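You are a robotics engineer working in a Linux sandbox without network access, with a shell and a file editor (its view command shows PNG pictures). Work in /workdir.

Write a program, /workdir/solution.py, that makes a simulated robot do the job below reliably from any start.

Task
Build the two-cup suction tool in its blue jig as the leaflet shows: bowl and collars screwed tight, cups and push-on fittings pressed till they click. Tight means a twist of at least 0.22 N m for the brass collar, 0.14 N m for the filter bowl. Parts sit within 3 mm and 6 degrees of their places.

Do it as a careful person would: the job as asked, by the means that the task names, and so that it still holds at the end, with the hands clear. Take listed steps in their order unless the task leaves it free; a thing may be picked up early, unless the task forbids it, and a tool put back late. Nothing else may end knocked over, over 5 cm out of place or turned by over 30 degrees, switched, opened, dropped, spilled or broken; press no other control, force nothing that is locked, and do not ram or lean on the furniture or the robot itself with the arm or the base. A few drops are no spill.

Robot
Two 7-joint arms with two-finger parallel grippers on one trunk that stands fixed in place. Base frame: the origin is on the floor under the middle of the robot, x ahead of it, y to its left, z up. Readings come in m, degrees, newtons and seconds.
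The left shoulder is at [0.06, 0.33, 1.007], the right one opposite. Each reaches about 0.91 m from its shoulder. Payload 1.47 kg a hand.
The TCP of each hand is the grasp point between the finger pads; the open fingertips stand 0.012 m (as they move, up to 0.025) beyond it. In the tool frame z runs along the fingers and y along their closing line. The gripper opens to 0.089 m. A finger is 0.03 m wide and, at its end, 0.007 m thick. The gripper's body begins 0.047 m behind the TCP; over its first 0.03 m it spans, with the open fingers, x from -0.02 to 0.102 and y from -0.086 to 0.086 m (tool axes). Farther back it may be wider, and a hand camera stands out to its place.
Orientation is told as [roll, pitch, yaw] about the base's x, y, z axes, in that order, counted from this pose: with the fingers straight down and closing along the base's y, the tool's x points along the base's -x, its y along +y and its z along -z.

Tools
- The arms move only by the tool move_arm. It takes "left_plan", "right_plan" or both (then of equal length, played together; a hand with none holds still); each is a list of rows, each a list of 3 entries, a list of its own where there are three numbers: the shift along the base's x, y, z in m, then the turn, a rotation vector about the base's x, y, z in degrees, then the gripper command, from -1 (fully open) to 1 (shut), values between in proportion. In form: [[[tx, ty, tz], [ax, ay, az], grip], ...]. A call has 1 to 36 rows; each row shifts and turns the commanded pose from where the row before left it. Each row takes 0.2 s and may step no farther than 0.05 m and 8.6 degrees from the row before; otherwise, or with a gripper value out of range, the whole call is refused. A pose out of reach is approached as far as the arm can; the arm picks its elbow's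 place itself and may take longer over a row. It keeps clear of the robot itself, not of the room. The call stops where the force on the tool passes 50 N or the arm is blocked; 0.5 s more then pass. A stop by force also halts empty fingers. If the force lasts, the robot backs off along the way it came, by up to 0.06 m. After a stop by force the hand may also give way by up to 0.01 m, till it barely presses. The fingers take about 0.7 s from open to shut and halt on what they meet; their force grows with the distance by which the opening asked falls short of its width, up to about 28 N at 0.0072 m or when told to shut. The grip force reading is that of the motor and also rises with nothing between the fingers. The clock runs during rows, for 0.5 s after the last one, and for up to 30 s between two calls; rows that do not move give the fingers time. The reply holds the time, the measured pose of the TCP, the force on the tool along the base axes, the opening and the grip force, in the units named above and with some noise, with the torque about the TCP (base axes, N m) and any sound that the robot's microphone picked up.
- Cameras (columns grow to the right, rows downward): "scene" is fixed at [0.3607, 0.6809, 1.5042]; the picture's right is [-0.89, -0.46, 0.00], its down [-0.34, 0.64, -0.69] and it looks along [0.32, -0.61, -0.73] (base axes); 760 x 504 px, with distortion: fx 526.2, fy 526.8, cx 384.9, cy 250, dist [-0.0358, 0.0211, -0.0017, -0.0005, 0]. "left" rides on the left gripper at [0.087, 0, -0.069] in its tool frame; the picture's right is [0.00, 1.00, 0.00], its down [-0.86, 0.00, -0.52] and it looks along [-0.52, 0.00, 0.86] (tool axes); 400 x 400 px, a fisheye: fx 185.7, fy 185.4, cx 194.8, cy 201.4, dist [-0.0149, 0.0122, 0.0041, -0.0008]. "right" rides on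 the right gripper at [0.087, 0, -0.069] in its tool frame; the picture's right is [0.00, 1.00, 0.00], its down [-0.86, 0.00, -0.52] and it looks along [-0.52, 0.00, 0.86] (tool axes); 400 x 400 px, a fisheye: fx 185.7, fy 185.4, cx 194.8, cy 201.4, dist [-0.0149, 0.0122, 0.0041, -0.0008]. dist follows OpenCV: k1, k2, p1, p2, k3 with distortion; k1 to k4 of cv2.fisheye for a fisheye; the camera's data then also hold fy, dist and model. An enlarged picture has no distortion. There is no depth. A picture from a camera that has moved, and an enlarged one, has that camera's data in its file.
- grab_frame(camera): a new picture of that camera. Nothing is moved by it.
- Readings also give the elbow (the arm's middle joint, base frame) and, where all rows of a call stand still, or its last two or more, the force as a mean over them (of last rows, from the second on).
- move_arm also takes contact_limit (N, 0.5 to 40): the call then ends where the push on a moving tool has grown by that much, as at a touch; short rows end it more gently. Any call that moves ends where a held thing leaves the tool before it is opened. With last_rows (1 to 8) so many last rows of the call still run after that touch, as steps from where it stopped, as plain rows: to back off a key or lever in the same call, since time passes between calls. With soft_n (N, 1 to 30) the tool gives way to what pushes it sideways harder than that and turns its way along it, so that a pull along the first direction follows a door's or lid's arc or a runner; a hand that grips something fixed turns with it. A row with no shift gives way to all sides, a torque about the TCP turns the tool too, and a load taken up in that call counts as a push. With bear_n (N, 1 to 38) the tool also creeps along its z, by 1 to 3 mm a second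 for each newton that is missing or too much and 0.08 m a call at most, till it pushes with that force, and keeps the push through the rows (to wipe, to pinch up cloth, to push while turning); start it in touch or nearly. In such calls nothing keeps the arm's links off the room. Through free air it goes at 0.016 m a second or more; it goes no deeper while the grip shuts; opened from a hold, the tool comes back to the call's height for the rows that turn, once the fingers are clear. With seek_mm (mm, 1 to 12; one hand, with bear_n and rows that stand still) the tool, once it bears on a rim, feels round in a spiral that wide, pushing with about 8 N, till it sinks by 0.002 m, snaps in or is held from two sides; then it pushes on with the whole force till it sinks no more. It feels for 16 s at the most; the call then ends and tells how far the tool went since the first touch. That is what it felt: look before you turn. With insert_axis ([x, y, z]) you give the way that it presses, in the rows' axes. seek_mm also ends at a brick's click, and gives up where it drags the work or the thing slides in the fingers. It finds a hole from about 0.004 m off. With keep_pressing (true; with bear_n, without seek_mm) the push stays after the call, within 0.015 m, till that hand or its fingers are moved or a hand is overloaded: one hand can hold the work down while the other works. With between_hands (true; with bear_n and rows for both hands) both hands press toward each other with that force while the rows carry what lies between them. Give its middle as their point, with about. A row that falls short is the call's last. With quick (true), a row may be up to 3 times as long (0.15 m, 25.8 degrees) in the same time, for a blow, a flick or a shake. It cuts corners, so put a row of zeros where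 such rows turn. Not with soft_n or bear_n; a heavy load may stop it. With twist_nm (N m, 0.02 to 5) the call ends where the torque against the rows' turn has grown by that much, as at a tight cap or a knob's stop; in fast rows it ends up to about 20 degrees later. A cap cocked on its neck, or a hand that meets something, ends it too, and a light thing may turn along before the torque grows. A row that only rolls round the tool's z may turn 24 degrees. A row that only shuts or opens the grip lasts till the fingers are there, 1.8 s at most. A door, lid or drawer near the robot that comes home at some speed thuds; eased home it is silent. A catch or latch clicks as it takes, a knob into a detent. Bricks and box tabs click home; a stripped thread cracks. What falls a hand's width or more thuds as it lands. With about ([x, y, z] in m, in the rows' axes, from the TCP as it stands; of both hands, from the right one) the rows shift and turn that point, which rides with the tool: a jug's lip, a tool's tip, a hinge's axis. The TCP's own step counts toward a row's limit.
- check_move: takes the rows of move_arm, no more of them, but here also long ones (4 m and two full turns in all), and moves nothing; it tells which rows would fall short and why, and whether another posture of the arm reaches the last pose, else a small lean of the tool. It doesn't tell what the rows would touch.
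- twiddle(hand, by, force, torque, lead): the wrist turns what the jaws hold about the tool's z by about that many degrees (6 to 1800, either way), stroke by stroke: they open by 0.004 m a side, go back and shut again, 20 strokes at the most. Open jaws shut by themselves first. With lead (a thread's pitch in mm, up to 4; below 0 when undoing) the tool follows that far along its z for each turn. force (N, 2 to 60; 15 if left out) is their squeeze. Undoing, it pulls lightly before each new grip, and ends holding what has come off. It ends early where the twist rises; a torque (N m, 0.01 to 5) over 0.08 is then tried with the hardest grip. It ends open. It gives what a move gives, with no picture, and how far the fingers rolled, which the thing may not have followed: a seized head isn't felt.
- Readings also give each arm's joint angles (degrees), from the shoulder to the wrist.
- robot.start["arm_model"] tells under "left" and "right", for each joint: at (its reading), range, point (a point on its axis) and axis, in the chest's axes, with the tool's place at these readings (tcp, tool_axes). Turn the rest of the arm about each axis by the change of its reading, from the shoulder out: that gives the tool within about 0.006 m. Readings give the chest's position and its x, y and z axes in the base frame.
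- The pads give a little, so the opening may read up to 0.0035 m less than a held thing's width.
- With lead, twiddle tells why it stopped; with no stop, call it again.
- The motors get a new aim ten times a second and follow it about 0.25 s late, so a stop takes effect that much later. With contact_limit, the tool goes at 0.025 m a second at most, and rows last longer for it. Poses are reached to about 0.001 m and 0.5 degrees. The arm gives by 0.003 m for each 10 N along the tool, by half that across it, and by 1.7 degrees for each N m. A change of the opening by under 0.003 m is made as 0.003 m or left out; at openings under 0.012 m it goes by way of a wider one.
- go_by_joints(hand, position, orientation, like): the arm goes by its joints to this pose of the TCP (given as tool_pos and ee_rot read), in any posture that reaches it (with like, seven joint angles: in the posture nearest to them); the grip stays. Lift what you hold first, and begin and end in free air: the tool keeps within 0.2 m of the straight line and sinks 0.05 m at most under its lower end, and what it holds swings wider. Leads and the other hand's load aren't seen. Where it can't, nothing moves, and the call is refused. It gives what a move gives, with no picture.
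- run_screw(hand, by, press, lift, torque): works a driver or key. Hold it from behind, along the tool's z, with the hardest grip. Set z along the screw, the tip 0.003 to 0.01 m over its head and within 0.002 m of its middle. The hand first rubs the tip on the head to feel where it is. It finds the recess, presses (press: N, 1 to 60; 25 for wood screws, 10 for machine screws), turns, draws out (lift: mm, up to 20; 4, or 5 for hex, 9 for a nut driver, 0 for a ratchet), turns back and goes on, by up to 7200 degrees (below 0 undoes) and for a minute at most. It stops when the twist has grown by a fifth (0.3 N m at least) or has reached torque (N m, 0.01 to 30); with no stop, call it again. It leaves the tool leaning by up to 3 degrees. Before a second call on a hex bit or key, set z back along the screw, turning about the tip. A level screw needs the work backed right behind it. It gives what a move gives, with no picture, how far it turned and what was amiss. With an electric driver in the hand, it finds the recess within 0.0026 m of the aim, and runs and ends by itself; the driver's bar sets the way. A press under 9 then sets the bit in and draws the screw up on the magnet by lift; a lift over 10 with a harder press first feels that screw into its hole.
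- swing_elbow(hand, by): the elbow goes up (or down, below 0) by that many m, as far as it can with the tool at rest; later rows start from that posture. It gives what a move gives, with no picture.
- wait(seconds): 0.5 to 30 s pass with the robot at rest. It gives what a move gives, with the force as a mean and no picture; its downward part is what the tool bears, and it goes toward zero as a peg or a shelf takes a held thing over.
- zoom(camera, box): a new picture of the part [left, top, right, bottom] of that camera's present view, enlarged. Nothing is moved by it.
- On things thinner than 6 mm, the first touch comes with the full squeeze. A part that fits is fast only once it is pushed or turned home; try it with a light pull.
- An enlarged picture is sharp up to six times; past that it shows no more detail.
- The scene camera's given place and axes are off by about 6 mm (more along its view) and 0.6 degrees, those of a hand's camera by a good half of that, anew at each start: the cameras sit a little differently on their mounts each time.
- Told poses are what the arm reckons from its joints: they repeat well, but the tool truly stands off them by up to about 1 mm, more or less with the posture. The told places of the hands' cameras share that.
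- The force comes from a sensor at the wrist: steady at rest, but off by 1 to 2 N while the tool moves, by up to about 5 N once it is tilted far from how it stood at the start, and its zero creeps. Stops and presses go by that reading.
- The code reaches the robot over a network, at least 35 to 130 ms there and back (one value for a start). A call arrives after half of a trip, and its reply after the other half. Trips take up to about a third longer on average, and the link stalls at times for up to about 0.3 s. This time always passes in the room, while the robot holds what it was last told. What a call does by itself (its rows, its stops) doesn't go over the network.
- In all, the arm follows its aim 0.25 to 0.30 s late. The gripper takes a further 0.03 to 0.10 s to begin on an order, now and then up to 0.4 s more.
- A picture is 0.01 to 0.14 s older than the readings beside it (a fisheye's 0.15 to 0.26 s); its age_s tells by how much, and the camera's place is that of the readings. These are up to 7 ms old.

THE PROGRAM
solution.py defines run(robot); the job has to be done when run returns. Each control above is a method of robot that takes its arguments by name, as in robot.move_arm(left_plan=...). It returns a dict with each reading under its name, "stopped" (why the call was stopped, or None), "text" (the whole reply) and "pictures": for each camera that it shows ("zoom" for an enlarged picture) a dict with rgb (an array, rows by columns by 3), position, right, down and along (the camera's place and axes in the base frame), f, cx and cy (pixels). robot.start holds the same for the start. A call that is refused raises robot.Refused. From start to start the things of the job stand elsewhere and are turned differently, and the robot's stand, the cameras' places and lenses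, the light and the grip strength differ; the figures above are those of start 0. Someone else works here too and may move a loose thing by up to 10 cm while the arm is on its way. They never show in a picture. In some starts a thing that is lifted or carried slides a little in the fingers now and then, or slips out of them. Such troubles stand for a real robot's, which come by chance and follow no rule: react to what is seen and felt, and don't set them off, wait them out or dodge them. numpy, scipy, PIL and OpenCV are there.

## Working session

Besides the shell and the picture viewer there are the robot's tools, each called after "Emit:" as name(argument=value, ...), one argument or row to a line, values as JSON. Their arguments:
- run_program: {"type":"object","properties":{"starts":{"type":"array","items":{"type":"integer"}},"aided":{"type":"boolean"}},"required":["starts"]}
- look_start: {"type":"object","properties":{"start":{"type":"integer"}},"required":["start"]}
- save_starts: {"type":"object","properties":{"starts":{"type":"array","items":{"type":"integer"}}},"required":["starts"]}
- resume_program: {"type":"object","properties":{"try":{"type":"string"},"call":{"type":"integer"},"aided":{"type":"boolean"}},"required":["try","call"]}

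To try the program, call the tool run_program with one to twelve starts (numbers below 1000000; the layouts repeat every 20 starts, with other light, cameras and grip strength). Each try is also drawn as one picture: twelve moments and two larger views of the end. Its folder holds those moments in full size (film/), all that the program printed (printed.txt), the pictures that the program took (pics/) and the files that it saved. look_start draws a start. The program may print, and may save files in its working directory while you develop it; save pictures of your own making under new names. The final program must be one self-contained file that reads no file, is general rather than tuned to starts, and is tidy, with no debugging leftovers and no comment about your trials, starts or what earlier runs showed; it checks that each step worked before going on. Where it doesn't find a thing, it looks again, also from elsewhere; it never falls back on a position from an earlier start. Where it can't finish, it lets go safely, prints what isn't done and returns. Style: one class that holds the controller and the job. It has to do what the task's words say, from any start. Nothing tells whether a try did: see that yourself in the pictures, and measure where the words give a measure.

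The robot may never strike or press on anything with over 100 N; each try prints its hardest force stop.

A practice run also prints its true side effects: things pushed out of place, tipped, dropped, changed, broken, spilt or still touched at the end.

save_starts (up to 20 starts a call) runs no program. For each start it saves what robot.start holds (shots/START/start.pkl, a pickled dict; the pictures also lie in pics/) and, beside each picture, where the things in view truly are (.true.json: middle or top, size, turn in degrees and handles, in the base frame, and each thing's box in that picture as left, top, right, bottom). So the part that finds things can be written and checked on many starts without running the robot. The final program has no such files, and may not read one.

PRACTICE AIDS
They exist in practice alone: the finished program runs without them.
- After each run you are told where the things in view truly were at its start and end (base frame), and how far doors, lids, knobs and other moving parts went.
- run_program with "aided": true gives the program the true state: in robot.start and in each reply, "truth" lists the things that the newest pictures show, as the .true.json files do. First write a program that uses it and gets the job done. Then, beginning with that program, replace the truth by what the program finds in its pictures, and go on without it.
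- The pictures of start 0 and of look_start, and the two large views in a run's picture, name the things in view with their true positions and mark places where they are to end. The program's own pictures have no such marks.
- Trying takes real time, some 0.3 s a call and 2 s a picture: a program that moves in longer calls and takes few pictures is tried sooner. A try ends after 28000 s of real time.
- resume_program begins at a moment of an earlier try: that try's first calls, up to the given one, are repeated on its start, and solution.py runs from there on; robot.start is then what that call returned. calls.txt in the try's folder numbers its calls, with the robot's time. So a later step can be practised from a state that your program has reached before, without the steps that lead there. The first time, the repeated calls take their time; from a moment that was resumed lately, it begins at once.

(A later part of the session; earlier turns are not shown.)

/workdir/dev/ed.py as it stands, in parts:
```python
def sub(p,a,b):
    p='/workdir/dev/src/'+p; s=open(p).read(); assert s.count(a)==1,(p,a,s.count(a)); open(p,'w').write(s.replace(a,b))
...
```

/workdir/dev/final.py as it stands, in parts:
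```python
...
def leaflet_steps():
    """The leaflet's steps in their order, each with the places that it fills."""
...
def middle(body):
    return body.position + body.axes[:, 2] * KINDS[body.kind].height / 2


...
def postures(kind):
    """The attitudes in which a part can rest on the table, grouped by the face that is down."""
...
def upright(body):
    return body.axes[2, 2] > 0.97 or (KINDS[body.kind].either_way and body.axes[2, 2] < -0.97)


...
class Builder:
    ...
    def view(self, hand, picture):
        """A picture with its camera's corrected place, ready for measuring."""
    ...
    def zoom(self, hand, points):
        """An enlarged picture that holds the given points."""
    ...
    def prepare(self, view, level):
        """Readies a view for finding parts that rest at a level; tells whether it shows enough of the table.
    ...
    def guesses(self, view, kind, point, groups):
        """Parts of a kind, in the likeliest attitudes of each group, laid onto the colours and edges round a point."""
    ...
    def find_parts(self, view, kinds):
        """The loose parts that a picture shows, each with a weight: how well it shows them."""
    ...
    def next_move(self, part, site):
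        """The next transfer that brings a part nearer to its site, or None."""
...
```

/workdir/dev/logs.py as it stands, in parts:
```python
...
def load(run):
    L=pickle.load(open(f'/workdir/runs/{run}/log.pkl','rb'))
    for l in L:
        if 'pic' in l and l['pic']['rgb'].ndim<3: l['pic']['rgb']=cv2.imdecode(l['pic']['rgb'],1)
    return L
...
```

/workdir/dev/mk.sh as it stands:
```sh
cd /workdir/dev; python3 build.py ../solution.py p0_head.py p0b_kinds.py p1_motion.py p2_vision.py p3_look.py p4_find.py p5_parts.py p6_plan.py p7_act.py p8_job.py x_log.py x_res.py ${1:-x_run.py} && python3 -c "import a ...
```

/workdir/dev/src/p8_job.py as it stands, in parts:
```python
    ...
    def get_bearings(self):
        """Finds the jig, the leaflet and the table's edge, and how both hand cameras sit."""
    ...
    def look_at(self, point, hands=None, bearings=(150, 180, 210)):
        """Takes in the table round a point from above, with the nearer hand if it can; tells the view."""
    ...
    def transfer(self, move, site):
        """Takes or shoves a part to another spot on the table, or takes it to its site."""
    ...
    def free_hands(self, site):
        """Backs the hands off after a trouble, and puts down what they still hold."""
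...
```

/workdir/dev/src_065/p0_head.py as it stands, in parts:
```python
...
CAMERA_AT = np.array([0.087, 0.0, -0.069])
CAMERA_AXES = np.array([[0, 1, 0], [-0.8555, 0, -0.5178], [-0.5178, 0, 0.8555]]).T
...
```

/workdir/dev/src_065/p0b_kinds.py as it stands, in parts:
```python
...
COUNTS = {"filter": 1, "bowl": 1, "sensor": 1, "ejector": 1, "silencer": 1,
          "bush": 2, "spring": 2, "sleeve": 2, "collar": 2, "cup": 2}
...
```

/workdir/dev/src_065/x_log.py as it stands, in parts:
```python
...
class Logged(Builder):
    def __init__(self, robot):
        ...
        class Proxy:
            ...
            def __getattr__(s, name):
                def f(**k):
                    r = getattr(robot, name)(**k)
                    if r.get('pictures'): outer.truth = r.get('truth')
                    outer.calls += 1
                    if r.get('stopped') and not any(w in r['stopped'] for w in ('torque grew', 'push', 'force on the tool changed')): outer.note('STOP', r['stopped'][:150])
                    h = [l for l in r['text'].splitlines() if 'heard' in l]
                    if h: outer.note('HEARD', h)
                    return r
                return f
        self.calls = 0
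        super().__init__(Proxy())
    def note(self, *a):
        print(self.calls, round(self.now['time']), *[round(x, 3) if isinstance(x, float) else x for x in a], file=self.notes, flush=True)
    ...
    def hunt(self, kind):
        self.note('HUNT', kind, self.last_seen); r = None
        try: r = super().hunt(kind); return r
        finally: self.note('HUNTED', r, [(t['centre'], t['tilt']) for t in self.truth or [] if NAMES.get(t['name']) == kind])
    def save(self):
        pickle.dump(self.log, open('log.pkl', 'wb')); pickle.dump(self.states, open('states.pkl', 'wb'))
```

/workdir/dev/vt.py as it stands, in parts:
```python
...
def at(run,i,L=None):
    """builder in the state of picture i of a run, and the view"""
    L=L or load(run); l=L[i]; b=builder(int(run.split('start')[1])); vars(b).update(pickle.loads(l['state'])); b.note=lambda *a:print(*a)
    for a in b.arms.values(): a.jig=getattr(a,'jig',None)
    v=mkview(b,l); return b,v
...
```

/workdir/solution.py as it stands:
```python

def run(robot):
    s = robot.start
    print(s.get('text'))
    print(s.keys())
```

Emit:
resume_program(
  try="065_start202",
  call=365,
  aided=true,
)

```text
start 202: the program ran to its end; ended at 604 s after 0 calls; force stops 0; side effects: none; picture: runs/066_start202/film.png
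truly, at the start (base frame, m): guide bush middle [0.638, 0.445, 0.748], turned -87.0 degrees; stem spring middle [0.55, 0.32, 0.752], turned 62.0 degrees; stem sleeve middle [0.723, 0.432, 0.753], turned -174.0 degrees; guide bush middle [0.57, -0.148, 0.748], turned 36.0 degrees; stem spring middle [0.571, 0.16, 0.752], turned -35.0 degrees; stem sleeve middle [0.809, -0.052, 0.753], turned -137.0 degrees; filter element middle [0.616, 0.265, 0.755], turned -177.0 degrees; brass collar middle [0.676, 0.253, 0.746], turned -146.0 degrees; bellows cup middle [0.641, 0.37, 0.752], turned -135.0 degrees; brass collar middle [0.619, 0.104, 0.746], turned -71.0 degrees; bellows cup middle [0.654, -0.094, 0.752], turned 50.0 degrees; filter bowl middle [0.859, 0.288, 0.757], turned -49.0 degrees; vacuum sensor middle [0.689, 0.15, 0.752], turned -126.0 degrees; vacuum ejector middle [0.751, -0.121, 0.753], turned -83.0 degrees; bronze silencer middle [0.677, 0.081, 0.749], turned 101.0 degrees
truly, at the end (base frame, m): guide bush middle [0.638, 0.445, 0.748], turned -87.0 degrees; stem spring middle [0.55, 0.32, 0.752], turned 62.0 degrees; stem sleeve middle [0.723, 0.432, 0.753], turned -174.0 degrees; guide bush middle [0.57, -0.148, 0.748], turned 36.0 degrees; stem spring middle [0.571, 0.16, 0.752], turned -35.0 degrees; stem sleeve middle [0.809, -0.052, 0.753], turned -137.0 degrees; filter element middle [0.78, 0.2, 0.83], turned -161.0 degrees; brass collar middle [0.676, 0.253, 0.746], turned -146.0 degrees; bellows cup middle [0.641, 0.37, 0.752], turned -135.0 degrees; brass collar middle [0.619, 0.104, 0.746], turned -71.0 degrees; bellows cup middle [0.654, -0.094, 0.752], turned 50.0 degrees; filter bowl middle [0.78, 0.2, 0.83], turned -131.0 degrees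; vacuum sensor middle [0.78, 0.14, 0.824], turned 106.0 degrees; vacuum ejector middle [0.681, -0.011, 0.757], turned 140.0 degrees; bronze silencer middle [0.677, 0.081, 0.749], turned 101.0 degrees
time: 603.6
left_tool_pos: [0.3604, 0.3895, 1.0799]
left_ee_rot: [0.0, -0.1, -179.9]
left_force: [0.1, 0.1, 0.1]
left_mean force: [0.13, -0.01, 0.08]
left_moment: [-0.01, 0.0, 0.01]
left_width: 0.0
left_finger_force: 23.0
left_joint angles: [-16.7, -33.5, 4.0, 128.6, 2.2, 85.0, -13.6]
left_elbow: [-0.052, 0.293, 1.2801]
right_tool_pos: [0.3613, -0.3844, 1.0787]
right_ee_rot: [-0.3, 1.2, 179.7]
right_force: [0.2, 0.2, 0.0]
right_mean force: [-3.24, -2.27, -0.33]
right_moment: [-0.01, 0.0, -0.04]
right_width: 0.0517
right_finger_force: 0.2
right_joint angles: [40.2, -44.6, -33.0, 128.6, -22.6, 89.7, 15.3]
right_elbow: [-0.055, -0.4649, 1.2459]
right joints allow a turn about the tool's z of: [270.0, -250.0]
the right forearm leant on something, up to 23 N
chest position: [0.0001, -0.0, 1.0071]
chest axes: [[1.0, 0.0, 0.0], [0.0, 1.0, 0.0], [0.0, 0.0, 1.0]]
stops so far: 1
stopped in row 23 (right hand): the arm was blocked (forearm on something outside); the commanded pose is now the measured one
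dict_keys(['stopped', 'text', 'time', 'left_tool_pos', 'left_ee_rot', 'left_force', 'left_mean force', 'left_moment', 'left_width', 'left_finger_force', 'left_joint angles', 'left_elbow', 'right_tool_pos', 'right_ee_rot', 'right_force', 'right_mean force', 'right_moment', 'right_width', 'right_finger_force', 'right_joint angles', 'right_elbow', "right joints allow a turn about the tool's z of", 'the right forearm leant on something, up to 23 N', 'chest position', 'chest axes', 'stops so far', 'stopped in row 23 (right hand)', 'truth', 'pictures', 'arm_model'])
```

```bash
cd /workdir; cp dev/final_065.py solution.py; ls runs/066_start202 runs/066_start202/pics runs/066_start202/film; grep -h "leant" -r runs/*/printed.txt runs/*/notes.txt | head; ls shots | head -50 | tr '\n' ' '; ls shots/2 shots/2/pics
```

```text
runs/066_start202:
calls.txt
film
film.png
printed.txt
solution.py

runs/066_start202/film:
00_0s.png
01_26s.png
02_58s.png
03_94s.png
04_126s.png
05_170s.png
06_202s.png
07_249s.png
08_315s.png
09_393s.png
10_489s.png
11_604s.png
 t 5.0 p [0.5498, 0.3006, 0.9998] r [0.2, 0.2, -179.9] F [-0.1, -0.1, 0.1] M [0.01, -0.01, 0.0] w 0.0888 ff 0.0 q [14.8, 2.8, -11.8, 108.3, 0.8, 68.8, 2.9] stop None | ['the right forearm leant on something, up to 9 N', 'stops so far: 1']
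 t 6.2 p [0.5499, 0.2997, 0.9997] r [0.2, 0.0, 179.9] F [0.0, -0.3, 0.0] M [0.06, 0.0, 0.0] w 0.0888 ff 0.1 q [16.5, 3.0, -13.3, 108.1, 0.9, 69.0, 2.8] stop None | ['the right forearm leant on something, up to 15 N', 'stops so far: 1']
 t 9.9 p [0.7, 0.201, 1.0009] r [-0.1, 20.0, 170.1] F [0.3, 0.3, -0.1] M [-0.04, 0.03, -0.01] w 0.0888 ff 0.1 q [18.8, 20.4, -8.5, 91.9, 3.0, 47.9, -0.1] stop None | ['the right forearm leant on something, up to 14 N', 'stops so far: 1']
the right forearm leant on something, up to 23 N
dict_keys(['stopped', 'text', 'time', 'left_tool_pos', 'left_ee_rot', 'left_force', 'left_mean force', 'left_moment', 'left_width', 'left_finger_force', 'left_joint angles', 'left_elbow', 'right_tool_pos', 'right_ee_rot', 'right_force', 'right_mean force', 'right_moment', 'right_width', 'right_finger_force', 'right_joint angles', 'right_elbow', "right joints allow a turn about the tool's z of", 'the right forearm leant on something, up to 23 N', 'chest position', 'chest axes', 'stops so far', 'stopped in row 23 (right hand)', 'truth', 'pictures', 'arm_model'])
0 1 10 11 12 13 14 15 16 17 18 19 2 24 3 33 4 40 41 42 43 44 45 46 47 48 49 5 50 51 52 53 54 55 56 57 58 59 6 7 8 9 shots/2:
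pics
start.pkl

shots/2/pics:
000_left.json
000_left.png
000_left.true.json
000_right.json
000_right.png
000_right.true.json
000_scene.json
000_scene.png
000_scene.true.jsonls: cannot access 'runs/066_start202/pics': No such file or directory
```

View /workdir/runs/066_start202/film.png

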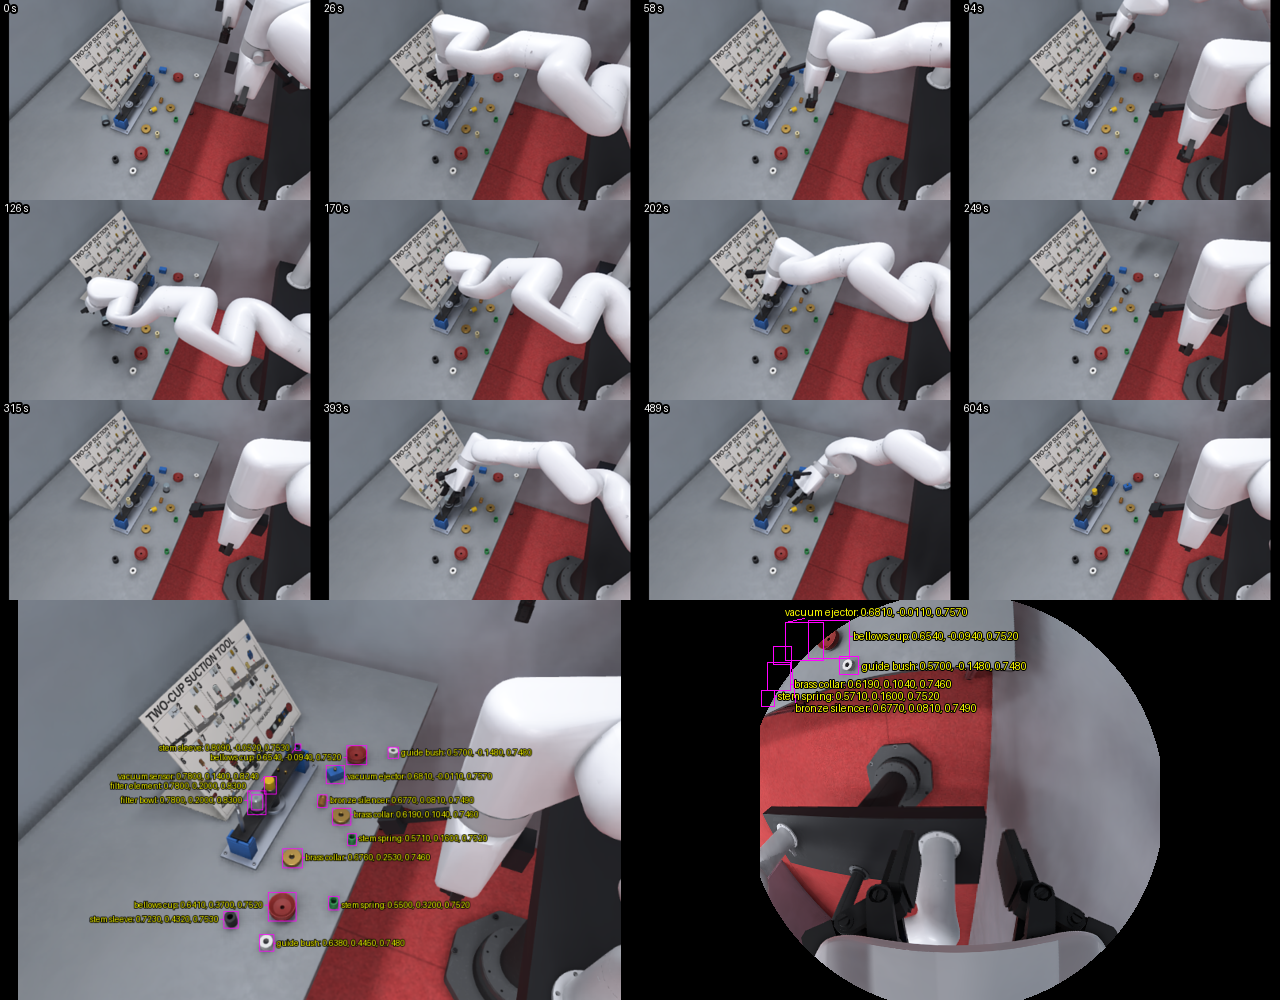

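```bash
cd /workdir; cat > dev/t80.py <<'E'
import json, cv2, numpy as np, sys
d='/workdir/runs/065_start202/pics/'
for name in ('000_scene','000_right'):
    j=json.load(open(d+name+'.json')); im=cv2.imread(d+name+'.png'); print(j)
    P=np.array(j['position']); A=np.array([j['right'],j['down'],j['along']]).T
    K=np.array([[j['f'],0,j['cx']],[0,j.get('fy',j['f']),j['cy']],[0,0,1]]); D=np.array(j['dist'],float)
    s=2
    im=cv2.resize(im,None,fx=s,fy=s)
    for y,c in ((-0.5,(0,255,0)),(-0.57,(255,0,0)),(-0.62,(0,255,255))):
      for z in (0,):
        pts=np.array([(x,y,z) for x in np.arange(-0.3,1.2,0.03)])
        L=(pts-P)@A; L=L[L[:,2]>0.05]
        if 'right' in name: uv=cv2.fisheye.projectPoints(L[None],np.zeros(3),np.zeros(3),K,D)[0][0]
        else: uv=cv2.projectPoints(L,np.zeros(3),np.zeros(3),K,D)[0][:,0]
        for u in uv:
            if abs(u).max()<2000: cv2.circle(im,tuple((u*s).astype(int)),2,c,-1)
    cv2.imwrite(f'/tmp/wall_{name}.png',im)
a=cv2.imread('/tmp/wall_000_scene.png');b=cv2.imread('/tmp/wall_000_right.png')
a=a[:800,700:]; cv2.imwrite('/tmp/wall.png',np.hstack([a,b]))
E
python3 dev/t80.py
```

```text
{'position': [0.4013, 0.7061, 1.5681], 'right': [-0.9264, -0.3765, 0.0], 'down': [-0.2885, 0.71, -0.6424], 'along': [0.2419, -0.5951, -0.7664], 'f': 556.5, 'cx': 384.9, 'cy': 250.0, 'fy': 557.2, 'dist': [-0.0358, 0.0211, -0.0017, -0.0005, 0], 'model': 'radial', 'age_s': 0.024}
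{'position': [0.3739, -0.036, 1.1777], 'right': [0.0015, 1.0, 0.0006], 'down': [0.8556, -0.0016, 0.5176], 'along': [0.5176, -0.0002, -0.8556], 'f': 185.7, 'cx': 194.8, 'cy': 201.4, 'fy': 185.4, 'dist': [-0.0149, 0.0122, 0.0041, -0.0008], 'model': 'fisheye', 'age_s': 0.19}
```

View /tmp/wall.png

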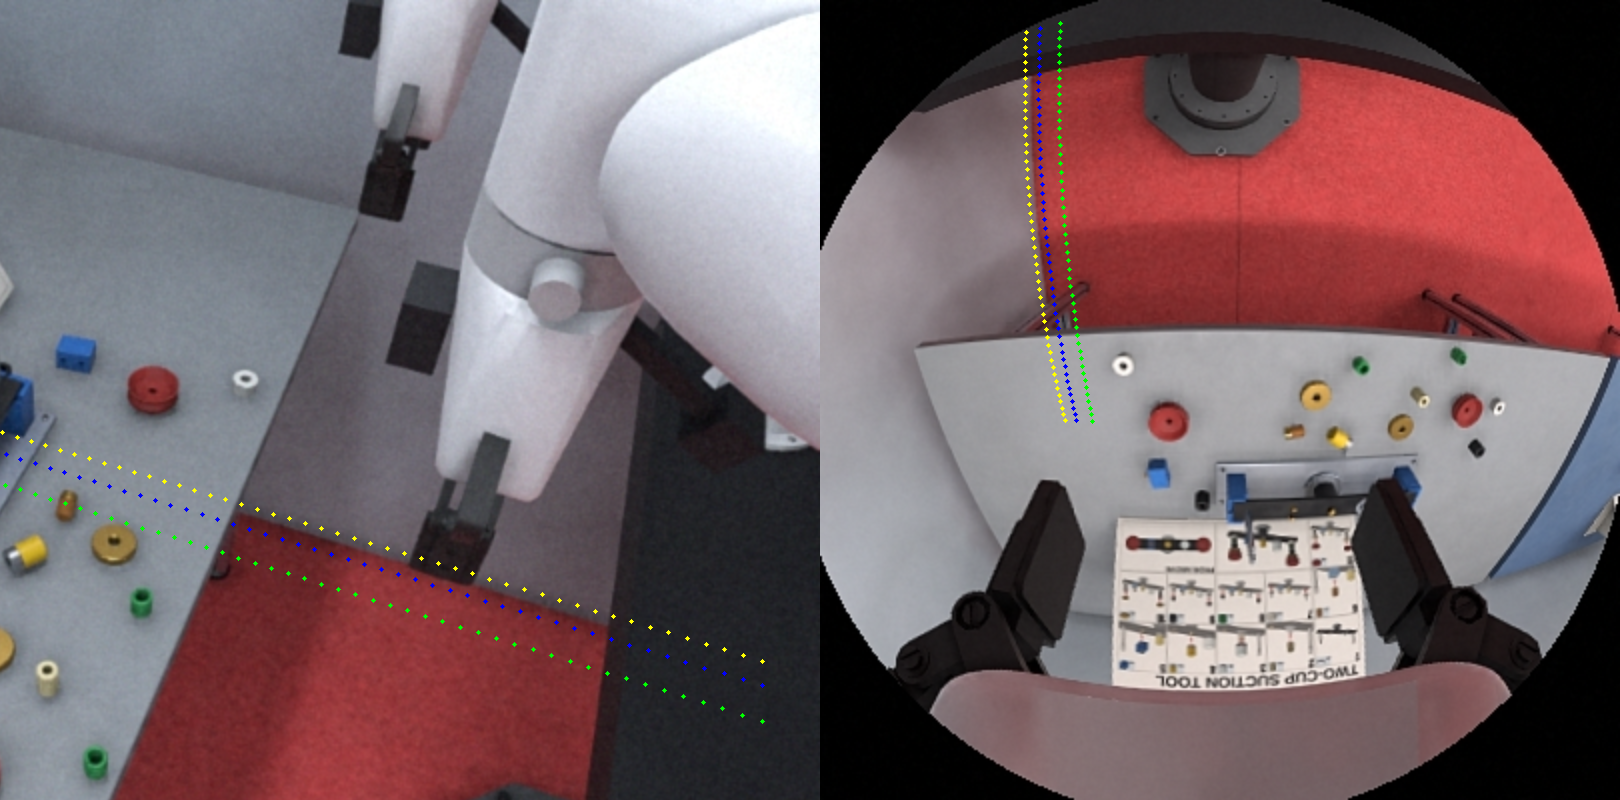

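```bash
cd /workdir/runs/065_start206; python3 - <<'E'
import json,glob,numpy as np
L=[l.split() for l in open('calls.txt')]
prev=0; out=[]
for l in L:
    n=int(l[0]); t=float(l[1]); 
    if 1000<t<1300: out.append(f"{n}:{l[3][:5]}({t-prev:.1f})")
    prev=t
print(' '.join(out))
for f in sorted(glob.glob('pics/*zoom.json'),key=lambda f:int(f[5:].split('_')[0]))[45:95]:
    j=json.load(open(f)); print(f, j['position'], round(j['f']))
E
cat /workdir/dev/t75.py
```

```text
589:zoom(0.2) 590:check(0.5) 591:move_(3.7) 592:zoom(0.1) 593:check(0.6) 594:move_(2.3) 595:go_by(1.2) 596:check(0.2) 597:move_(3.9) 598:zoom(0.1) 599:check(0.6) 600:move_(5.9) 601:zoom(0.1) 602:check(0.7) 603:move_(5.1) 604:go_by(1.2) 605:check(0.2) 606:move_(4.0) 607:zoom(0.2) 608:check(0.8) 609:move_(2.9) 610:zoom(0.1) 611:check(0.6) 612:move_(2.9) 613:zoom(0.1) 614:check(0.6) 615:move_(3.0) 616:zoom(0.2) 617:swing(2.1) 618:check(0.1) 619:move_(3.3) 620:check(0.1) 621:move_(3.9) 622:zoom(0.2) 623:check(1.1) 624:move_(3.3) 625:zoom(0.1) 626:check(0.5) 627:move_(2.9) 628:zoom(0.1) 629:check(0.8) 630:move_(3.0) 631:zoom(0.2) 632:swing(2.0) 633:check(0.2) 634:move_(3.2) 635:check(0.2) 636:move_(7.1) 637:zoom(0.1) 638:check(0.8) 639:move_(7.8) 640:move_(2.3) 641:zoom(0.2) 642:swing(1.7) 643:check(0.1) 644:move_(8.2) 645:move_(1.2) 646:zoom(0.1) 647:check(0.9) 648:move_(5.9) 649:zoom(0.1) 650:check(0.7) 651:move_(4.1) 652:go_by(1.5) 653:check(0.2) 654:move_(5.6) 655:zoom(0.2) 656:check(0.9) 657:move_(7.9) 658:move_(3.9) 659:zoom(0.1) 660:swing(2.0) 661:check(0.1) 662:move_(6.7) 663:zoom(0.1) 664:check(0.9) 665:move_(5.1) 666:zoom(0.1) 667:check(1.0) 668:move_(5.3) 669:go_by(1.2) 670:check(0.2) 671:move_(5.0) 672:zoom(0.2) 673:check(0.7) 674:move_(3.1) 675:zoom(0.2) 676:check(0.5) 677:move_(2.9) 678:zoom(0.2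) 679:swing(1.6) 680:check(0.2) 681:move_(4.2) 682:go_by(1.2) 683:check(0.2) 684:move_(4.6) 685:zoom(0.2) 686:check(0.7) 687:move_(3.1) 688:zoom(0.2) 689:check(0.7) 690:move_(3.1) 691:zoom(0.1) 692:swing(1.7) 693:check(0.2) 694:move_(4.3) 695:go_by(1.1) 696:check(0.2) 697:move_(5.4) 698:zoom(0.2) 699:swing(1.3) 700:check(0.4) 701:move_(3.2) 702:zoom(0.2) 703:check(0.8) 704:move_(6.4) 705:check(0.2) 706:move_(5.5) 707:zoom(0.1) 708:swing(1.6) 709:check(0.2) 710:move_(3.1) 711:zoom(0.1) 712:check(0.9) 713:move_(6.3) 714:check(0.1) 715:move_(4.1) 716:zoom(0.1) 717:check(0.9) 718:move_(3.2) 719:zoom(0.2) 720:check(0.6) 721:move_(2.5) 722:zoom(0.1) 723:check(0.6) 724:move_(3.0) 725:zoom(0.2) 726:swing(2.1) 727:check(0.1) 728:move_(3.3) 729:go_by(1.1) 730:check(0.1) 731:move_(3.9) 732:zoom(0.1) 733:check(1.2) 734:move_(3.2) 735:zoom(0.2) 736:check(0.5) 737:move_(2.9) 738:zoom(0.2) 739:check(0.7) 740:move_(3.1) 741:zoom(0.1) 742:swing(2.1) 743:check(0.2) 744:move_(3.7) 745:zoom(0.1) 746:check(0.6) 747:move_(6.2) 748:zoom(0.2) 749:swing(1.7) 750:check(0.2) 751:move_(5.0) 752:check(0.2) 753:move_(7.1) 754:zoom(0.1) 755:check(0.7)
pics/313_zoom.json [0.4467, -0.1158, 0.9095] 437
pics/321_zoom.json [0.5931, -0.0815, 0.862] 594
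pics/329_zoom.json [0.5244, -0.0233, 0.9501] 431
pics/337_zoom.json [0.461, -0.1344, 0.7809] 650
pics/347_zoom.json [0.5692, 0.0501, 0.91] 420
pics/355_zoom.json [0.5546, 0.0181, 0.9237] 594
pics/356_zoom.json [0.5545, 0.018, 0.9237] 791
pics/372_zoom.json [0.6302, 0.0189, 0.976] 895
pics/376_zoom.json [0.6307, 0.0186, 0.9975] 849
pics/396_zoom.json [0.414, -0.1983, 0.848] 340
pics/404_zoom.json [0.5016, -0.0659, 0.9028] 1033
pics/415_zoom.json [0.5115, -0.1686, 0.913] 505
pics/424_zoom.json [0.5341, -0.1523, 0.9527] 768
pics/425_zoom.json [0.534, -0.1523, 0.9526] 818
pics/441_zoom.json [0.6087, -0.1517, 1.0059] 775
pics/445_zoom.json [0.6083, -0.1521, 1.0246] 797
pics/464_zoom.json [0.6794, -0.1663, 0.923] 443
pics/476_zoom.json [0.5534, -0.1339, 1.1007] 248
pics/482_zoom.json [0.6006, -0.0357, 0.9984] 1058
pics/485_zoom.json [0.707, 0.2501, 0.9985] 940
pics/491_zoom.json [0.7021, -0.2696, 0.9986] 952
pics/495_zoom.json [0.6037, 0.0178, 0.9992] 1064
pics/500_zoom.json [0.72, 0.1214, 1.1003] 293
pics/503_zoom.json [0.7172, 0.4098, 1.1] 318
pics/506_zoom.json [0.487, 0.4097, 1.1006] 303
pics/509_zoom.json [0.4876, 0.1297, 1.1002] 323
pics/515_zoom.json [0.7186, -0.1401, 1.1007] 290
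pics/519_zoom.json [0.7211, -0.429, 1.1013] 311
pics/523_zoom.json [0.4908, -0.4283, 1.1005] 295
pics/526_zoom.json [0.4902, -0.1495, 1.1009] 315
pics/532_zoom.json [0.4789, 0.042, 0.9504] 280
pics/536_zoom.json [0.5872, 0.141, 0.993] 270
pics/541_zoom.json [0.5899, -0.0803, 0.9496] 292
pics/545_zoom.json [0.6946, 0.1175, 0.9922] 271
pics/551_zoom.json [0.585, -0.1589, 0.9923] 271
pics/555_zoom.json [0.481, -0.058, 0.9514] 286
pics/559_zoom.json [0.7088, -0.1135, 0.9929] 277
pics/562_zoom.json [0.5973, 0.0616, 0.9507] 288
pics/569_zoom.json [0.7242, 0.3525, 1.0954] 344
pics/572_zoom.json [0.4864, 0.2897, 1.1001] 322
pics/575_zoom.json [0.4881, 0.0085, 1.0999] 315
pics/582_zoom.json [0.7212, -0.3705, 1.0955] 342
pics/585_zoom.json [0.4908, -0.3088, 1.1004] 321
pics/588_zoom.json [0.4908, -0.0286, 1.1008] 325
pics/596_zoom.json [0.4897, 0.4898, 1.1002] 249
pics/600_zoom.json [0.4876, 0.2087, 1.1] 287
pics/605_zoom.json [0.4891, -0.5113, 1.1006] 248
pics/609_zoom.json [0.491, -0.2282, 1.1004] 279
pics/615_zoom.json [0.5791, 0.4311, 0.9224] 508
pics/623_zoom.json [0.6235, 0.1333, 1.0167] 807
import glob,re,os,numpy as np
rows=[];n=0
for r in sorted(glob.glob('/workdir/runs/0[3-9]*')):
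    if not os.path.exists(r+'/notes.txt') or not os.path.exists(r+'/solution.py'): continue
    src=open(r+'/solution.py').read(); tail=src[src.rindex('def run(robot)'):]
    if 'finish(Logged(robot))' not in tail: continue
    n+=1
    lines=open(r+'/notes.txt').read().splitlines()
    for i,l in enumerate(lines):
        if 'TROUBLE' in l and ('left the tool' in l or 'has left the fingers' in l):
            h=[x for x in lines[i:i+6] if ' HUNT ' in x]; d=[x for x in lines[i:i+40] if ' HUNTED ' in x]
            if not h or not d: continue
            p=np.array([float(x) for x in re.findall(r'-?\d+\.\d*',h[0])]); kind=h[0].split()[3]
            if len(p)<3: continue
            T=eval(d[0].split(None,4)[4]); 
            lost=any(t[0][2]<0.5 for t in T)
            ds=[np.linalg.norm(np.array(t[0][:2])-p[:2]) for t in T if t[0][2]<0.8]
            rows.append((round(p[2]-0.74,3),kind,round(min(ds),2) if ds else None,lost,r[-12:]))
print(n,len(rows))
for r in sorted(rows,key=lambda r:r[0]): print(*r)
```

```bash
cd /workdir; python3 dev/t75.py | tail -70 | awk '{printf "%s | ", $0; if (NR%3==0) print ""}'; cat > dev/sheet.py <<'E'
import sys,glob,cv2,numpy as np,json
run,a,b=sys.argv[1],int(sys.argv[2]),int(sys.argv[3]); S=int(sys.argv[4]) if len(sys.argv)>4 else 260
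fs=[f for f in sorted(glob.glob(f'/workdir/runs/{run}/pics/*zoom.png'),key=lambda f:int(f.split('/')[-1].split('_')[0])) if a<=int(f.split('/')[-1].split('_')[0])<=b]
ims=[]
for f in fs:
    im=cv2.resize(cv2.imread(f),(S,S),interpolation=cv2.INTER_AREA); cv2.putText(im,f.split('/')[-1][:-9],(3,16),0,0.6,(0,255,255),2); ims.append(im)
n=1560//S
while len(ims)%n: ims.append(np.zeros((S,S,3),np.uint8))
cv2.imwrite('/tmp/sheet.png',np.vstack([np.hstack(ims[i:i+n]) for i in range(0,len(ims),n)])); print(len(fs))
E
python3 dev/sheet.py 065_start205 40 200 220
```

```text
48 24 | 0.049 ejector 0.03 False /043_start76 | 0.049 bowl 0.05 False 057_start107 | 
0.051 bowl None False /043_start71 | 0.051 bush 0.01 False 064_start114 | 0.051 cup 0.07 False 064_start114 | 
0.052 silencer 0.01 False 057_start104 | 0.052 cup 0.0 False 064_start117 | 0.052 ejector 0.0 False 064_start119 | 
0.053 spring 0.07 False /042_start67 | 0.056 ejector 0.03 False 057_start109 | 0.056 sleeve 0.13 False 064_start115 | 
0.06 spring 0.02 False /042_start33 | 0.062 bush 0.04 False /042_start33 | 0.063 sensor 0.02 False /042_start65 | 
0.064 ejector 0.0 False /042_start66 | 0.077 bush 0.06 False 057_start104 | 0.099 spring 0.1 False /043_start77 | 
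0.105 collar 0.02 False /043_start76 | 0.113 bowl 0.0 False /043_start82 | 0.127 sensor 0.03 False 057_start104 | 
0.13 bush 0.04 False /042_start60 | 0.193 cup 0.07 False /042_start65 | 0.194 spring 0.01 False 057_start100 | 
0.197 sleeve 0.38 True 057_start101 | 33
```

View /tmp/sheet.png

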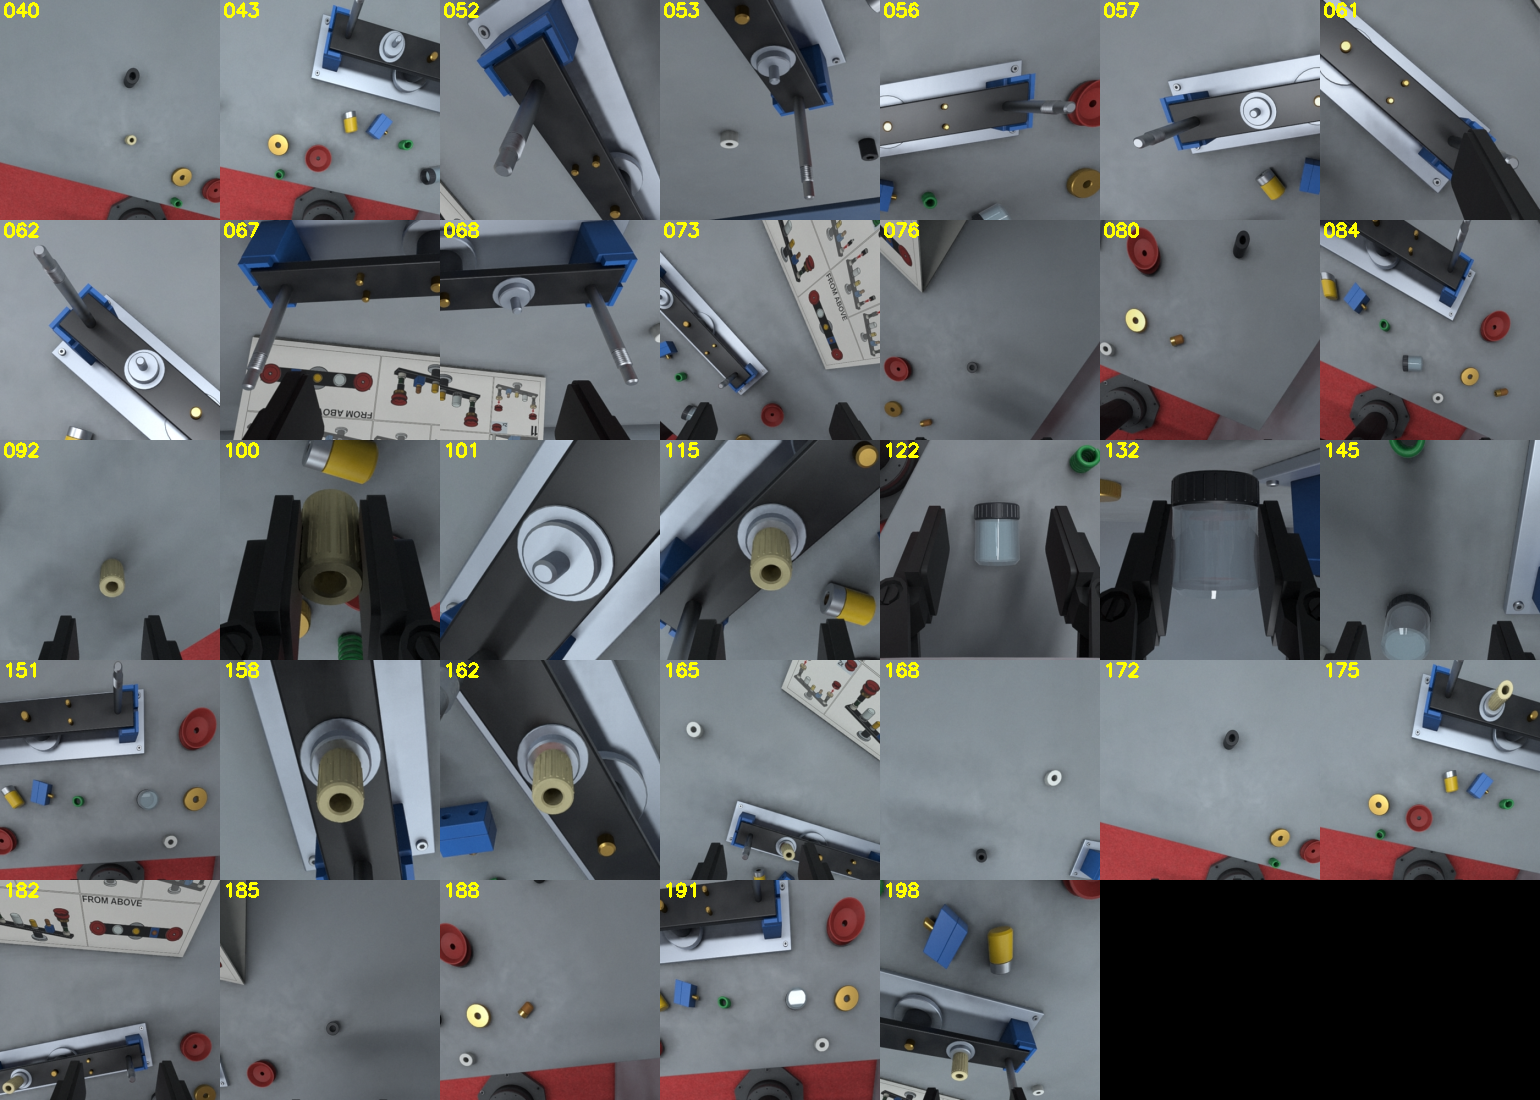

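```bash
cd /workdir/dev; ls; cat ed.py; cat build.py; sed -n 1,40p t74.py
```

```text
a1.py
a2.py
a3.py
a4.py
a5.py
a6.py
a7.py
a8.py
base.py
build.py
cal.pkl
chk.py
cols.pkl
e1.py
e10.py
e2.py
e3.py
e4.py
e5.py
e6.py
e7.py
e8.py
e9.py
ed.py
final.py
final_065.py
hard1.pkl
hard2.pkl
hard3.pkl
hard4.pkl
held.pkl
kin.py
lay.pkl
leaf.pkl
leaflet.png
lint.py
logs.py
m.png
m1.png
m2.png
maps.py
mk.sh
mkfinal.py
mkres.py
mont.py
o0.txt
o1.txt
o2.txt
scenes0.png
scenes1.png
sheet.py
src
src_019
src_026
src_028
src_030
src_042
src_048
src_057
src_063
src_065
t1.py
t10.py
t11.py
t12.py
t13.py
t14.py
t15.py
t16.py
t17.py
t18.py
t19.py
t2.py
t20.py
t21.py
t22.py
t23.py
t24.py
t25.py
t26.py
t27.py
t28.py
t29.py
t3.py
t30.py
t31.py
t32.py
t33.py
t34.py
t35.py
t36.py
t37.py
t38.py
t39.py
t4.py
t40.py
t41.py
t42.py
t43.py
t44.py
t45.py
t46.py
t47.py
t48.py
t49.py
t5.py
t50.py
t51.py
t52.py
t53.py
t54.py
t55.py
t56.py
t57.py
t58.py
t59.py
t6.py
t60.py
t61.py
t62.py
t63.py
t64.py
t65.py
t66.py
t67.py
t7.py
t70.py
t71.py
t72.py
t73.py
t74.py
t75.py
t8.py
t80.py
t9.py
util.py
vt.py
world.pkl
def sub(p,a,b):
    p='/workdir/dev/src/'+p; s=open(p).read(); assert s.count(a)==1,(p,a,s.count(a)); open(p,'w').write(s.replace(a,b))
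def cut(p,a,b,new):
    p='/workdir/dev/src/'+p; s=open(p).read(); i=s.index(a); j=s.index(b,i) if b else len(s); open(p,'w').write(s[:i]+new+s[j:])
import sys
src=''.join(open(f'/workdir/dev/src/{n}').read() if '/' not in n else open(n).read() for n in sys.argv[2:])
open(sys.argv[1],'w').write(src)
import glob,re,sys,os
for pat in sys.argv[1:]:
  rows=[]
  for r in sorted(glob.glob(f'/workdir/runs/{pat}_*')):
    if not os.path.exists(r+'/notes.txt'): continue
    lines=open(r+'/notes.txt').read().splitlines()
    k=[i for i,l in enumerate(lines) if ' advance cup' in l]
    for a,b in zip(k,k[1:]+[len(lines)]):
        seg=lines[a:b]
        if any(' move ' in l for l in seg): continue
        bears=[l for l in seg if ' bear ' in l]
        if not bears: continue
        nums=[[float(x) for x in re.findall(r'-?\d+\.\d*',l)] for l in bears]
        ok=any('snap' in l for l in seg)
        s=[l for l in seg if ' sink ' in l]; s0=float(s[-1].split()[4]) if s else 0
        rows.append((r[-12:],ok,round(s0+nums[-1][2],1),round(max(n[5] for n in nums))))
  print(pat,len(rows),'fails',[r for r in rows if not r[1]]); print([(r[2],r[3]) for r in rows if r[1]])
```

```bash
cd /workdir/dev; cat logs.py; cat t66.py | head -50; ls ../runs/*/log.pkl | wc -l; du -sh ../runs
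```

```text
import pickle,cv2,numpy as np,glob,sys
def load(run):
    L=pickle.load(open(f'/workdir/runs/{run}/log.pkl','rb'))
    for l in L:
        if 'pic' in l and l['pic']['rgb'].ndim<3: l['pic']['rgb']=cv2.imdecode(l['pic']['rgb'],1)
    return L
def tile(ims,cols):
    h=max(i.shape[0] for i in ims); w=max(i.shape[1] for i in ims)
    M=np.zeros((h*((len(ims)+cols-1)//cols),w*cols,3),np.uint8)
    for i,im in enumerate(ims): M[i//cols*h:i//cols*h+im.shape[0],i%cols*w:i%cols*w+im.shape[1]]=im
    return M
def show(ims,cols,out='/workdir/dev/m.png'): cv2.imwrite(out,tile(ims,cols)[...,::-1])
from vt import *
C=pickle.load(open('/tmp/cups.pkl','rb')); base=KINDS['cup'].look
def var(r): return [base[0],drum(22,(7.5,23.5),'red'),drum(r,(0,7.5),'red')]+base[2:]
res={}
for run,l,t in C:
    b,v=at(run,0,[l]); c=np.array(t['centre'])
    if not b.prepare(v,0.74) or b.share_on(v,v.plain,resting('cup',np.eye(3),np.append(c[:2],0.74)))<0.6: continue
    row=[]
    for name,look in (('new',base),):
        KINDS['cup'].look=look
        G=[max((g.merit for g in b.guesses(v,'cup',np.append(c[:2],0.74),[grp])),default=-999) for grp in postures('cup')]
        k={0:0,2:1,1:2}[round(t['tilt']/90)]; m=G[k]-max(g for j,g in enumerate(G) if j!=k)
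        res.setdefault((name,k,l['tag']),[]).append(int(m))
for k in sorted(res,key=lambda k:(k[1],k[2],str(k[0]))): print(k,len(res[k]),sorted(res[k])[:8],int(np.median(res[k])))
153
6.3G	../runs
```

```bash
cd /workdir/dev; cat vt.py; cat > ua.py <<'E'
from vt import *
import json
def unaided(run, n, jig, hand='right', width=0.05, front=None):
    b,_=at('064_start112',20)
    f=glob.glob(f'/workdir/runs/{run}/pics/{n:03d}_zoom.png')[0]; j=json.load(open(f[:-3]+'json'))
    j['rgb']=cv2.imread(f)[...,::-1]; j['position']=np.array(j['position'])
    told=np.array([j['right'],j['down'],j['along']]).T; axes=told@CAMERA_AXES.T; pos=j['position']-axes@CAMERA_AT
    b.tool=lambda h:(pos,axes); b.width=lambda h:width
    b.jig=Record(kind='jig',position=np.array([*jig,0.806]),axes=np.eye(3)); b.leaflet=None; b.loose=[]; b.steps=leaflet_steps()
    b.table.front=front or jig[0]-0.26
    for a in b.arms.values(): a.eye=np.zeros(6); a.load=None
    return b,b.view(hand,j)
E
cat > t81.py <<'E'
from ua import *
for n in (145,151,191):
    b,v=unaided('065_start205',n,(0.68,0.04))
    print(n,b.prepare(v,0.74),v.scale)
    P=b.find_parts(v,list(COUNTS)); print([(p.kind,middle(p).round(3),round(p.quality,2),round(p.merit)) for p in P])
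    for g in b.guesses(v,'bowl',np.array([0.54,-0.12,0.74]),postures('bowl')): print('  ',middle(g).round(3),g.axes[2].round(1),round(g.share,2),round(g.merit),round(g.quality,2))
E
python3 t81.py
```

```text
import pickle,numpy as np,time,types,sys,json
from logs import *
np.set_printoptions(precision=2,suppress=True,linewidth=170)
exec(''.join(open('/workdir/dev/src/'+n).read() for n in ('p0_head.py','p0b_kinds.py','p1_motion.py','p2_vision.py','p3_look.py','p4_find.py','p5_parts.py','p6_plan.py','p7_act.py','p8_job.py')))
def builder(s=0):
    return Builder(types.SimpleNamespace(start=pickle.load(open(f'/workdir/shots/{s%20}/start.pkl','rb'))))
def mkview(b,l):
    b.tool=lambda h:l['tool']; b.width=lambda h:l['width']
    v=b.view(l['hand'],l['pic']); v.rgb=l['pic']['rgb']; v.log=l; return v
def draw(v,places,k=2,col=(0,255,0),im=None,gam=0.7):
    if im is None: im=cv2.resize(np.clip((v.rgb/255.)**gam*260,0,255).astype(np.uint8),None,fx=k,fy=k,interpolation=cv2.INTER_CUBIC)
    for p in places.reshape(-1,2):
        x,y=((p+0.5)*k-0.5).round().astype(int)
        if 0<=x<im.shape[1] and 0<=y<im.shape[0]: im[y,x]=col
    return im
def rect(v,o,u,w,ur,wr,k,grid=10):
    U,V=np.meshgrid(np.arange(ur[0]*k,ur[1]*k)/k,np.arange(wr[0]*k,wr[1]*k)/k)
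    P=o+U[...,None]*np.array(u)/1000+V[...,None]*np.array(w)/1000
    im=cv2.remap(v.rgb,pixels(v,P).astype(np.float32),None,cv2.INTER_CUBIC); im=np.clip((im/255.)**0.7*270,0,255).astype(np.uint8); ov=im.copy()
    for a in range(int(np.ceil(ur[0]/grid))*grid,int(ur[1]),grid):
        x=int((a-ur[0])*k); cv2.line(ov,(x,0),(x,im.shape[0]),(0,255,0),1)
        for o_ in (im,ov): cv2.putText(o_,str(a),(x+1,10),0,0.35,(255,255,0),1)
    for a in range(int(np.ceil(wr[0]/grid))*grid,int(wr[1]),grid):
        y=int((a-wr[0])*k); cv2.line(ov,(0,y),(im.shape[1],y),(0,255,0),1)
        for o_ in (im,ov): cv2.putText(o_,str(a),(1,y-1),0,0.35,(255,255,0),1)
    return cv2.addWeighted(im,0.8,ov,0.2,0)
RUNS={0:'016',1:'016',2:'015',3:'016',4:'016',6:'016',8:'016',9:'016',12:'016',15:'016',17:'016'}
def survey(s): return load(f'{RUNS[s]}_start{s}')
def barpos(L):
    p=np.array([t for l in L for t in l['truth'] if t['name']=='tool bar'][0]['centre']); p[2]=0.806; return p
def dimedges(b,v,make,d0,pos,axes,others=()):
    """edge samples with their derivative by the dims"""
    base=placed(make(d0),pos,axes); out=[]
    var=[placed(make(d0+0.01*e),pos,axes) for e in np.eye(len(d0))]
    P=[];N=[];D=[]
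    for i,s in enumerate(base):
        e=b.edges(v,[s],[*(base if s.paint!='inner' else []),*others])
        if not len(e.points): continue
        loc=(e.points-s.centre)@s.axes/np.maximum(s.half,1e-9)
        P.append(e.points);N.append(e.normals); D.append(np.stack([(w[i].centre+(loc*w[i].half)@w[i].axes.T-e.points)/0.01 for w in var],-1))
    return Record(view=v,points=np.vstack(P),normals=np.vstack(N),D=np.vstack(D))

NAMES={'guide bush':'bush','stem spring':'spring','stem sleeve':'sleeve','filter element':'filter','brass collar':'collar','bellows cup':'cup','filter bowl':'bowl','vacuum sensor':'sensor','vacuum ejector':'ejector','bronze silencer':'silencer'}
def truebody(t):
    k=NAMES[t['name']]; c=np.array(t['centre'])
    if t['tilt']>45: ax=turn([0,0,t['yaw']+90])@turn([90,0,0])
    else: ax=turn([0,0,t['yaw']])
    return Record(kind=k,position=c-ax[:,2]*KINDS[k].height/2,axes=ax)
def ready(s):
    """builder with calibrated eyes, and the log"""
    L=survey(s); b=builder(s); c=pickle.load(open('/workdir/dev/cal.pkl','rb'))[s]
    for h in HANDS: b.arms[h].eye=c[h][0]; b.jig=b.arms[h].jig=c[h][1]
    return b,L
def at(run,i,L=None):
    """builder in the state of picture i of a run, and the view"""
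    L=L or load(run); l=L[i]; b=builder(int(run.split('start')[1])); vars(b).update(pickle.loads(l['state'])); b.note=lambda *a:print(*a)
    for a in b.arms.values(): a.jig=getattr(a,'jig',None)
    v=mkview(b,l); return b,v
def truth_near(v,kind,p):
    T=[t for t in v.log['truth'] if NAMES.get(t['name'])==kind]
    return min(T,key=lambda t:np.linalg.norm(p-t['centre'])) if T else None
def crop(im,c,h,size=None):
    c=np.array(c).round().astype(int); o=cv2.getRectSubPix(im,(2*int(h),2*int(h)),(float(c[0]),float(c[1])))
    return o if size is None else cv2.resize(o,(size,size),interpolation=cv2.INTER_AREA)
def world(s):
    w=pickle.load(open('/workdir/dev/world.pkl','rb'))[s]; b=builder(s); b.jig,b.leaflet,b.table.front=w['jig'],w['leaflet'],w['front']
    b.table.sides=b.jig.position[1]+np.array([-0.71,0.71]); b.loose=[truebody(t) for t in w['parts']]; b.note=lambda *a:None; return b
145 True 2.5179859007990038
[('bowl', array([ 0.56, -0.13,  0.76]), np.float64(0.72), 1138)]
   [ 0.55 -0.13  0.76] [0. 0. 1.] 0.14 -544 0.11
   [ 0.56 -0.13  0.76] [0. 0. 1.] 0.81 1139 0.81
   [ 0.55 -0.13  0.76] [0. 1. 0.] 0.16 -619 0.11
   [ 0.56 -0.14  0.76] [0. 1. 0.] 0.23 -498 0.18
151 True 0.9767350329494859
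[('cup', array([ 0.66, -0.22,  0.75]), np.float64(0.97), 4215), ('ejector', array([0.58, 0.05, 0.75]), np.float64(0.89), 2275), ('collar', array([ 0.55, -0.23,  0.75]), np.float64(1.0), 2271), ('bush', array([ 0.47, -0.18,  0.75]), np.float64(0.95), 656), ('sensor', array([0.58, 0.11, 0.75]), np.float64(0.74), 649), ('spring', array([ 0.56, -0.01,  0.75]), np.float64(0.98), 544)]
   [ 0.55 -0.13  0.76] [0. 0. 1.] 0.59 555 0.59
   [ 0.56 -0.13  0.76] [0. 0. 1.] 0.79 1342 0.79
   [ 0.55 -0.13  0.76] [0. 1. 0.] 0.25 -372 0.25
   [ 0.55 -0.14  0.76] [0. 1. 0.] 0.38 -149 0.38
   [ 0.55 -0.13  0.76] [0. 1. 0.] 0.22 -422 0.22
   [ 0.56 -0.14  0.76] [0. 1. 0.] 0.34 -622 0.2
191 True 0.9892068136491154
[('cup', array([ 0.66, -0.22,  0.75]), np.float64(0.92), 3769), ('collar', array([ 0.55, -0.23,  0.75]), np.float64(0.98), 2120), ('ejector', array([0.58, 0.05, 0.75]), np.float64(0.85), 2057), ('bush', array([ 0.56, -0.14,  0.75]), np.float64(0.78), 867), ('bush', array([ 0.47, -0.18,  0.75]), np.float64(0.8), 685), ('spring', array([ 0.56, -0.01,  0.75]), np.float64(0.98), 516)]
```

```bash
cd /workdir/dev; cat > t82.py <<'E'
# collect table pictures (with truth) in which the bowl is still loose
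from vt import *
import glob,os,collections
out=[];cnt=collections.Counter()
for r in sorted(glob.glob('/workdir/runs/0[4-6]*')):
    if not os.path.exists(r+'/log.pkl'): continue
    run=os.path.basename(r)
    try: L=pickle.load(open(r+'/log.pkl','rb'))
    except Exception: continue
    for i,l in enumerate(L):
        if l.get('tag') not in ('look_at','look_again','round_jig') or not l.get('truth'): continue
        T=[t for t in l['truth'] if t['name']=='filter bowl' and t['centre'][2]<0.78]
        st=pickle.loads(l['state'])
        if st['jig'] is None or st['steps'][1][0].done: continue
        out.append((run,l)); cnt[l['tag'],T[0]['tilt']//45 if T else None]+=1
pickle.dump(out,open('/tmp/bowls.pkl','wb')); print(len(out),cnt)
E
python3 t82.py
```

```text
899 Counter({('look_at', 2): 591, ('look_again', 2): 229, ('look_again', 0): 67, ('look_at', 0): 6, ('look_at', None): 3, ('round_jig', 2): 3})
```

```bash
cd /workdir/dev; python3 - <<'E'
import sys; sys.path.insert(0,'.')
from ed import *
sub('x_log.py',"""                    if h: outer.note('HEARD', h)
""","""                    if h: outer.note('HEARD', h)
                    h = [l for l in r['text'].splitlines() if 'leant' in l]
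                    if h: outer.note('LEANT', h, r.get('left_joint angles'), r.get('right_joint angles'), r.get('left_elbow'), r.get('right_elbow'))
""")
E
cat > src/x_e3.py <<'E'

def run(robot):
    b = Logged(robot)
    try:
        b.get_bearings()
        sites = b.steps[1]
        for _ in range(4):
            bowls = [p for p in b.loose if p.kind == 'bowl']
            if not bowls: b.hunt('bowl'); continue
            if upright(bowls[0]): break
            try: b.transfer(b.next_move(bowls[0], sites[0]), sites[0])
            except RuntimeError as e: b.note('TROUBLE', e); b.free_hands(sites[0])
        p = middle([p for p in b.loose if p.kind == 'bowl'][0])
        rng = np.random.default_rng(int(p[0] * 1e5))
        for k in range(14):
            off = rng.uniform(-1, 1, 2) * (0.03 if k < 4 else 0.12)
            b.look_at(p + (*off, 0), None, [(150, 180, 210), (60, 90, 270, 300), (150, 180, 210), (120, 240)][k % 4])
    except Exception as e:
        b.note(traceback.format_exc()); print('FAILED', b.calls, repr(e)[:150])
    b.save()
E
sh mk.sh x_e3.py
```

```text
2362 ../solution.py
```

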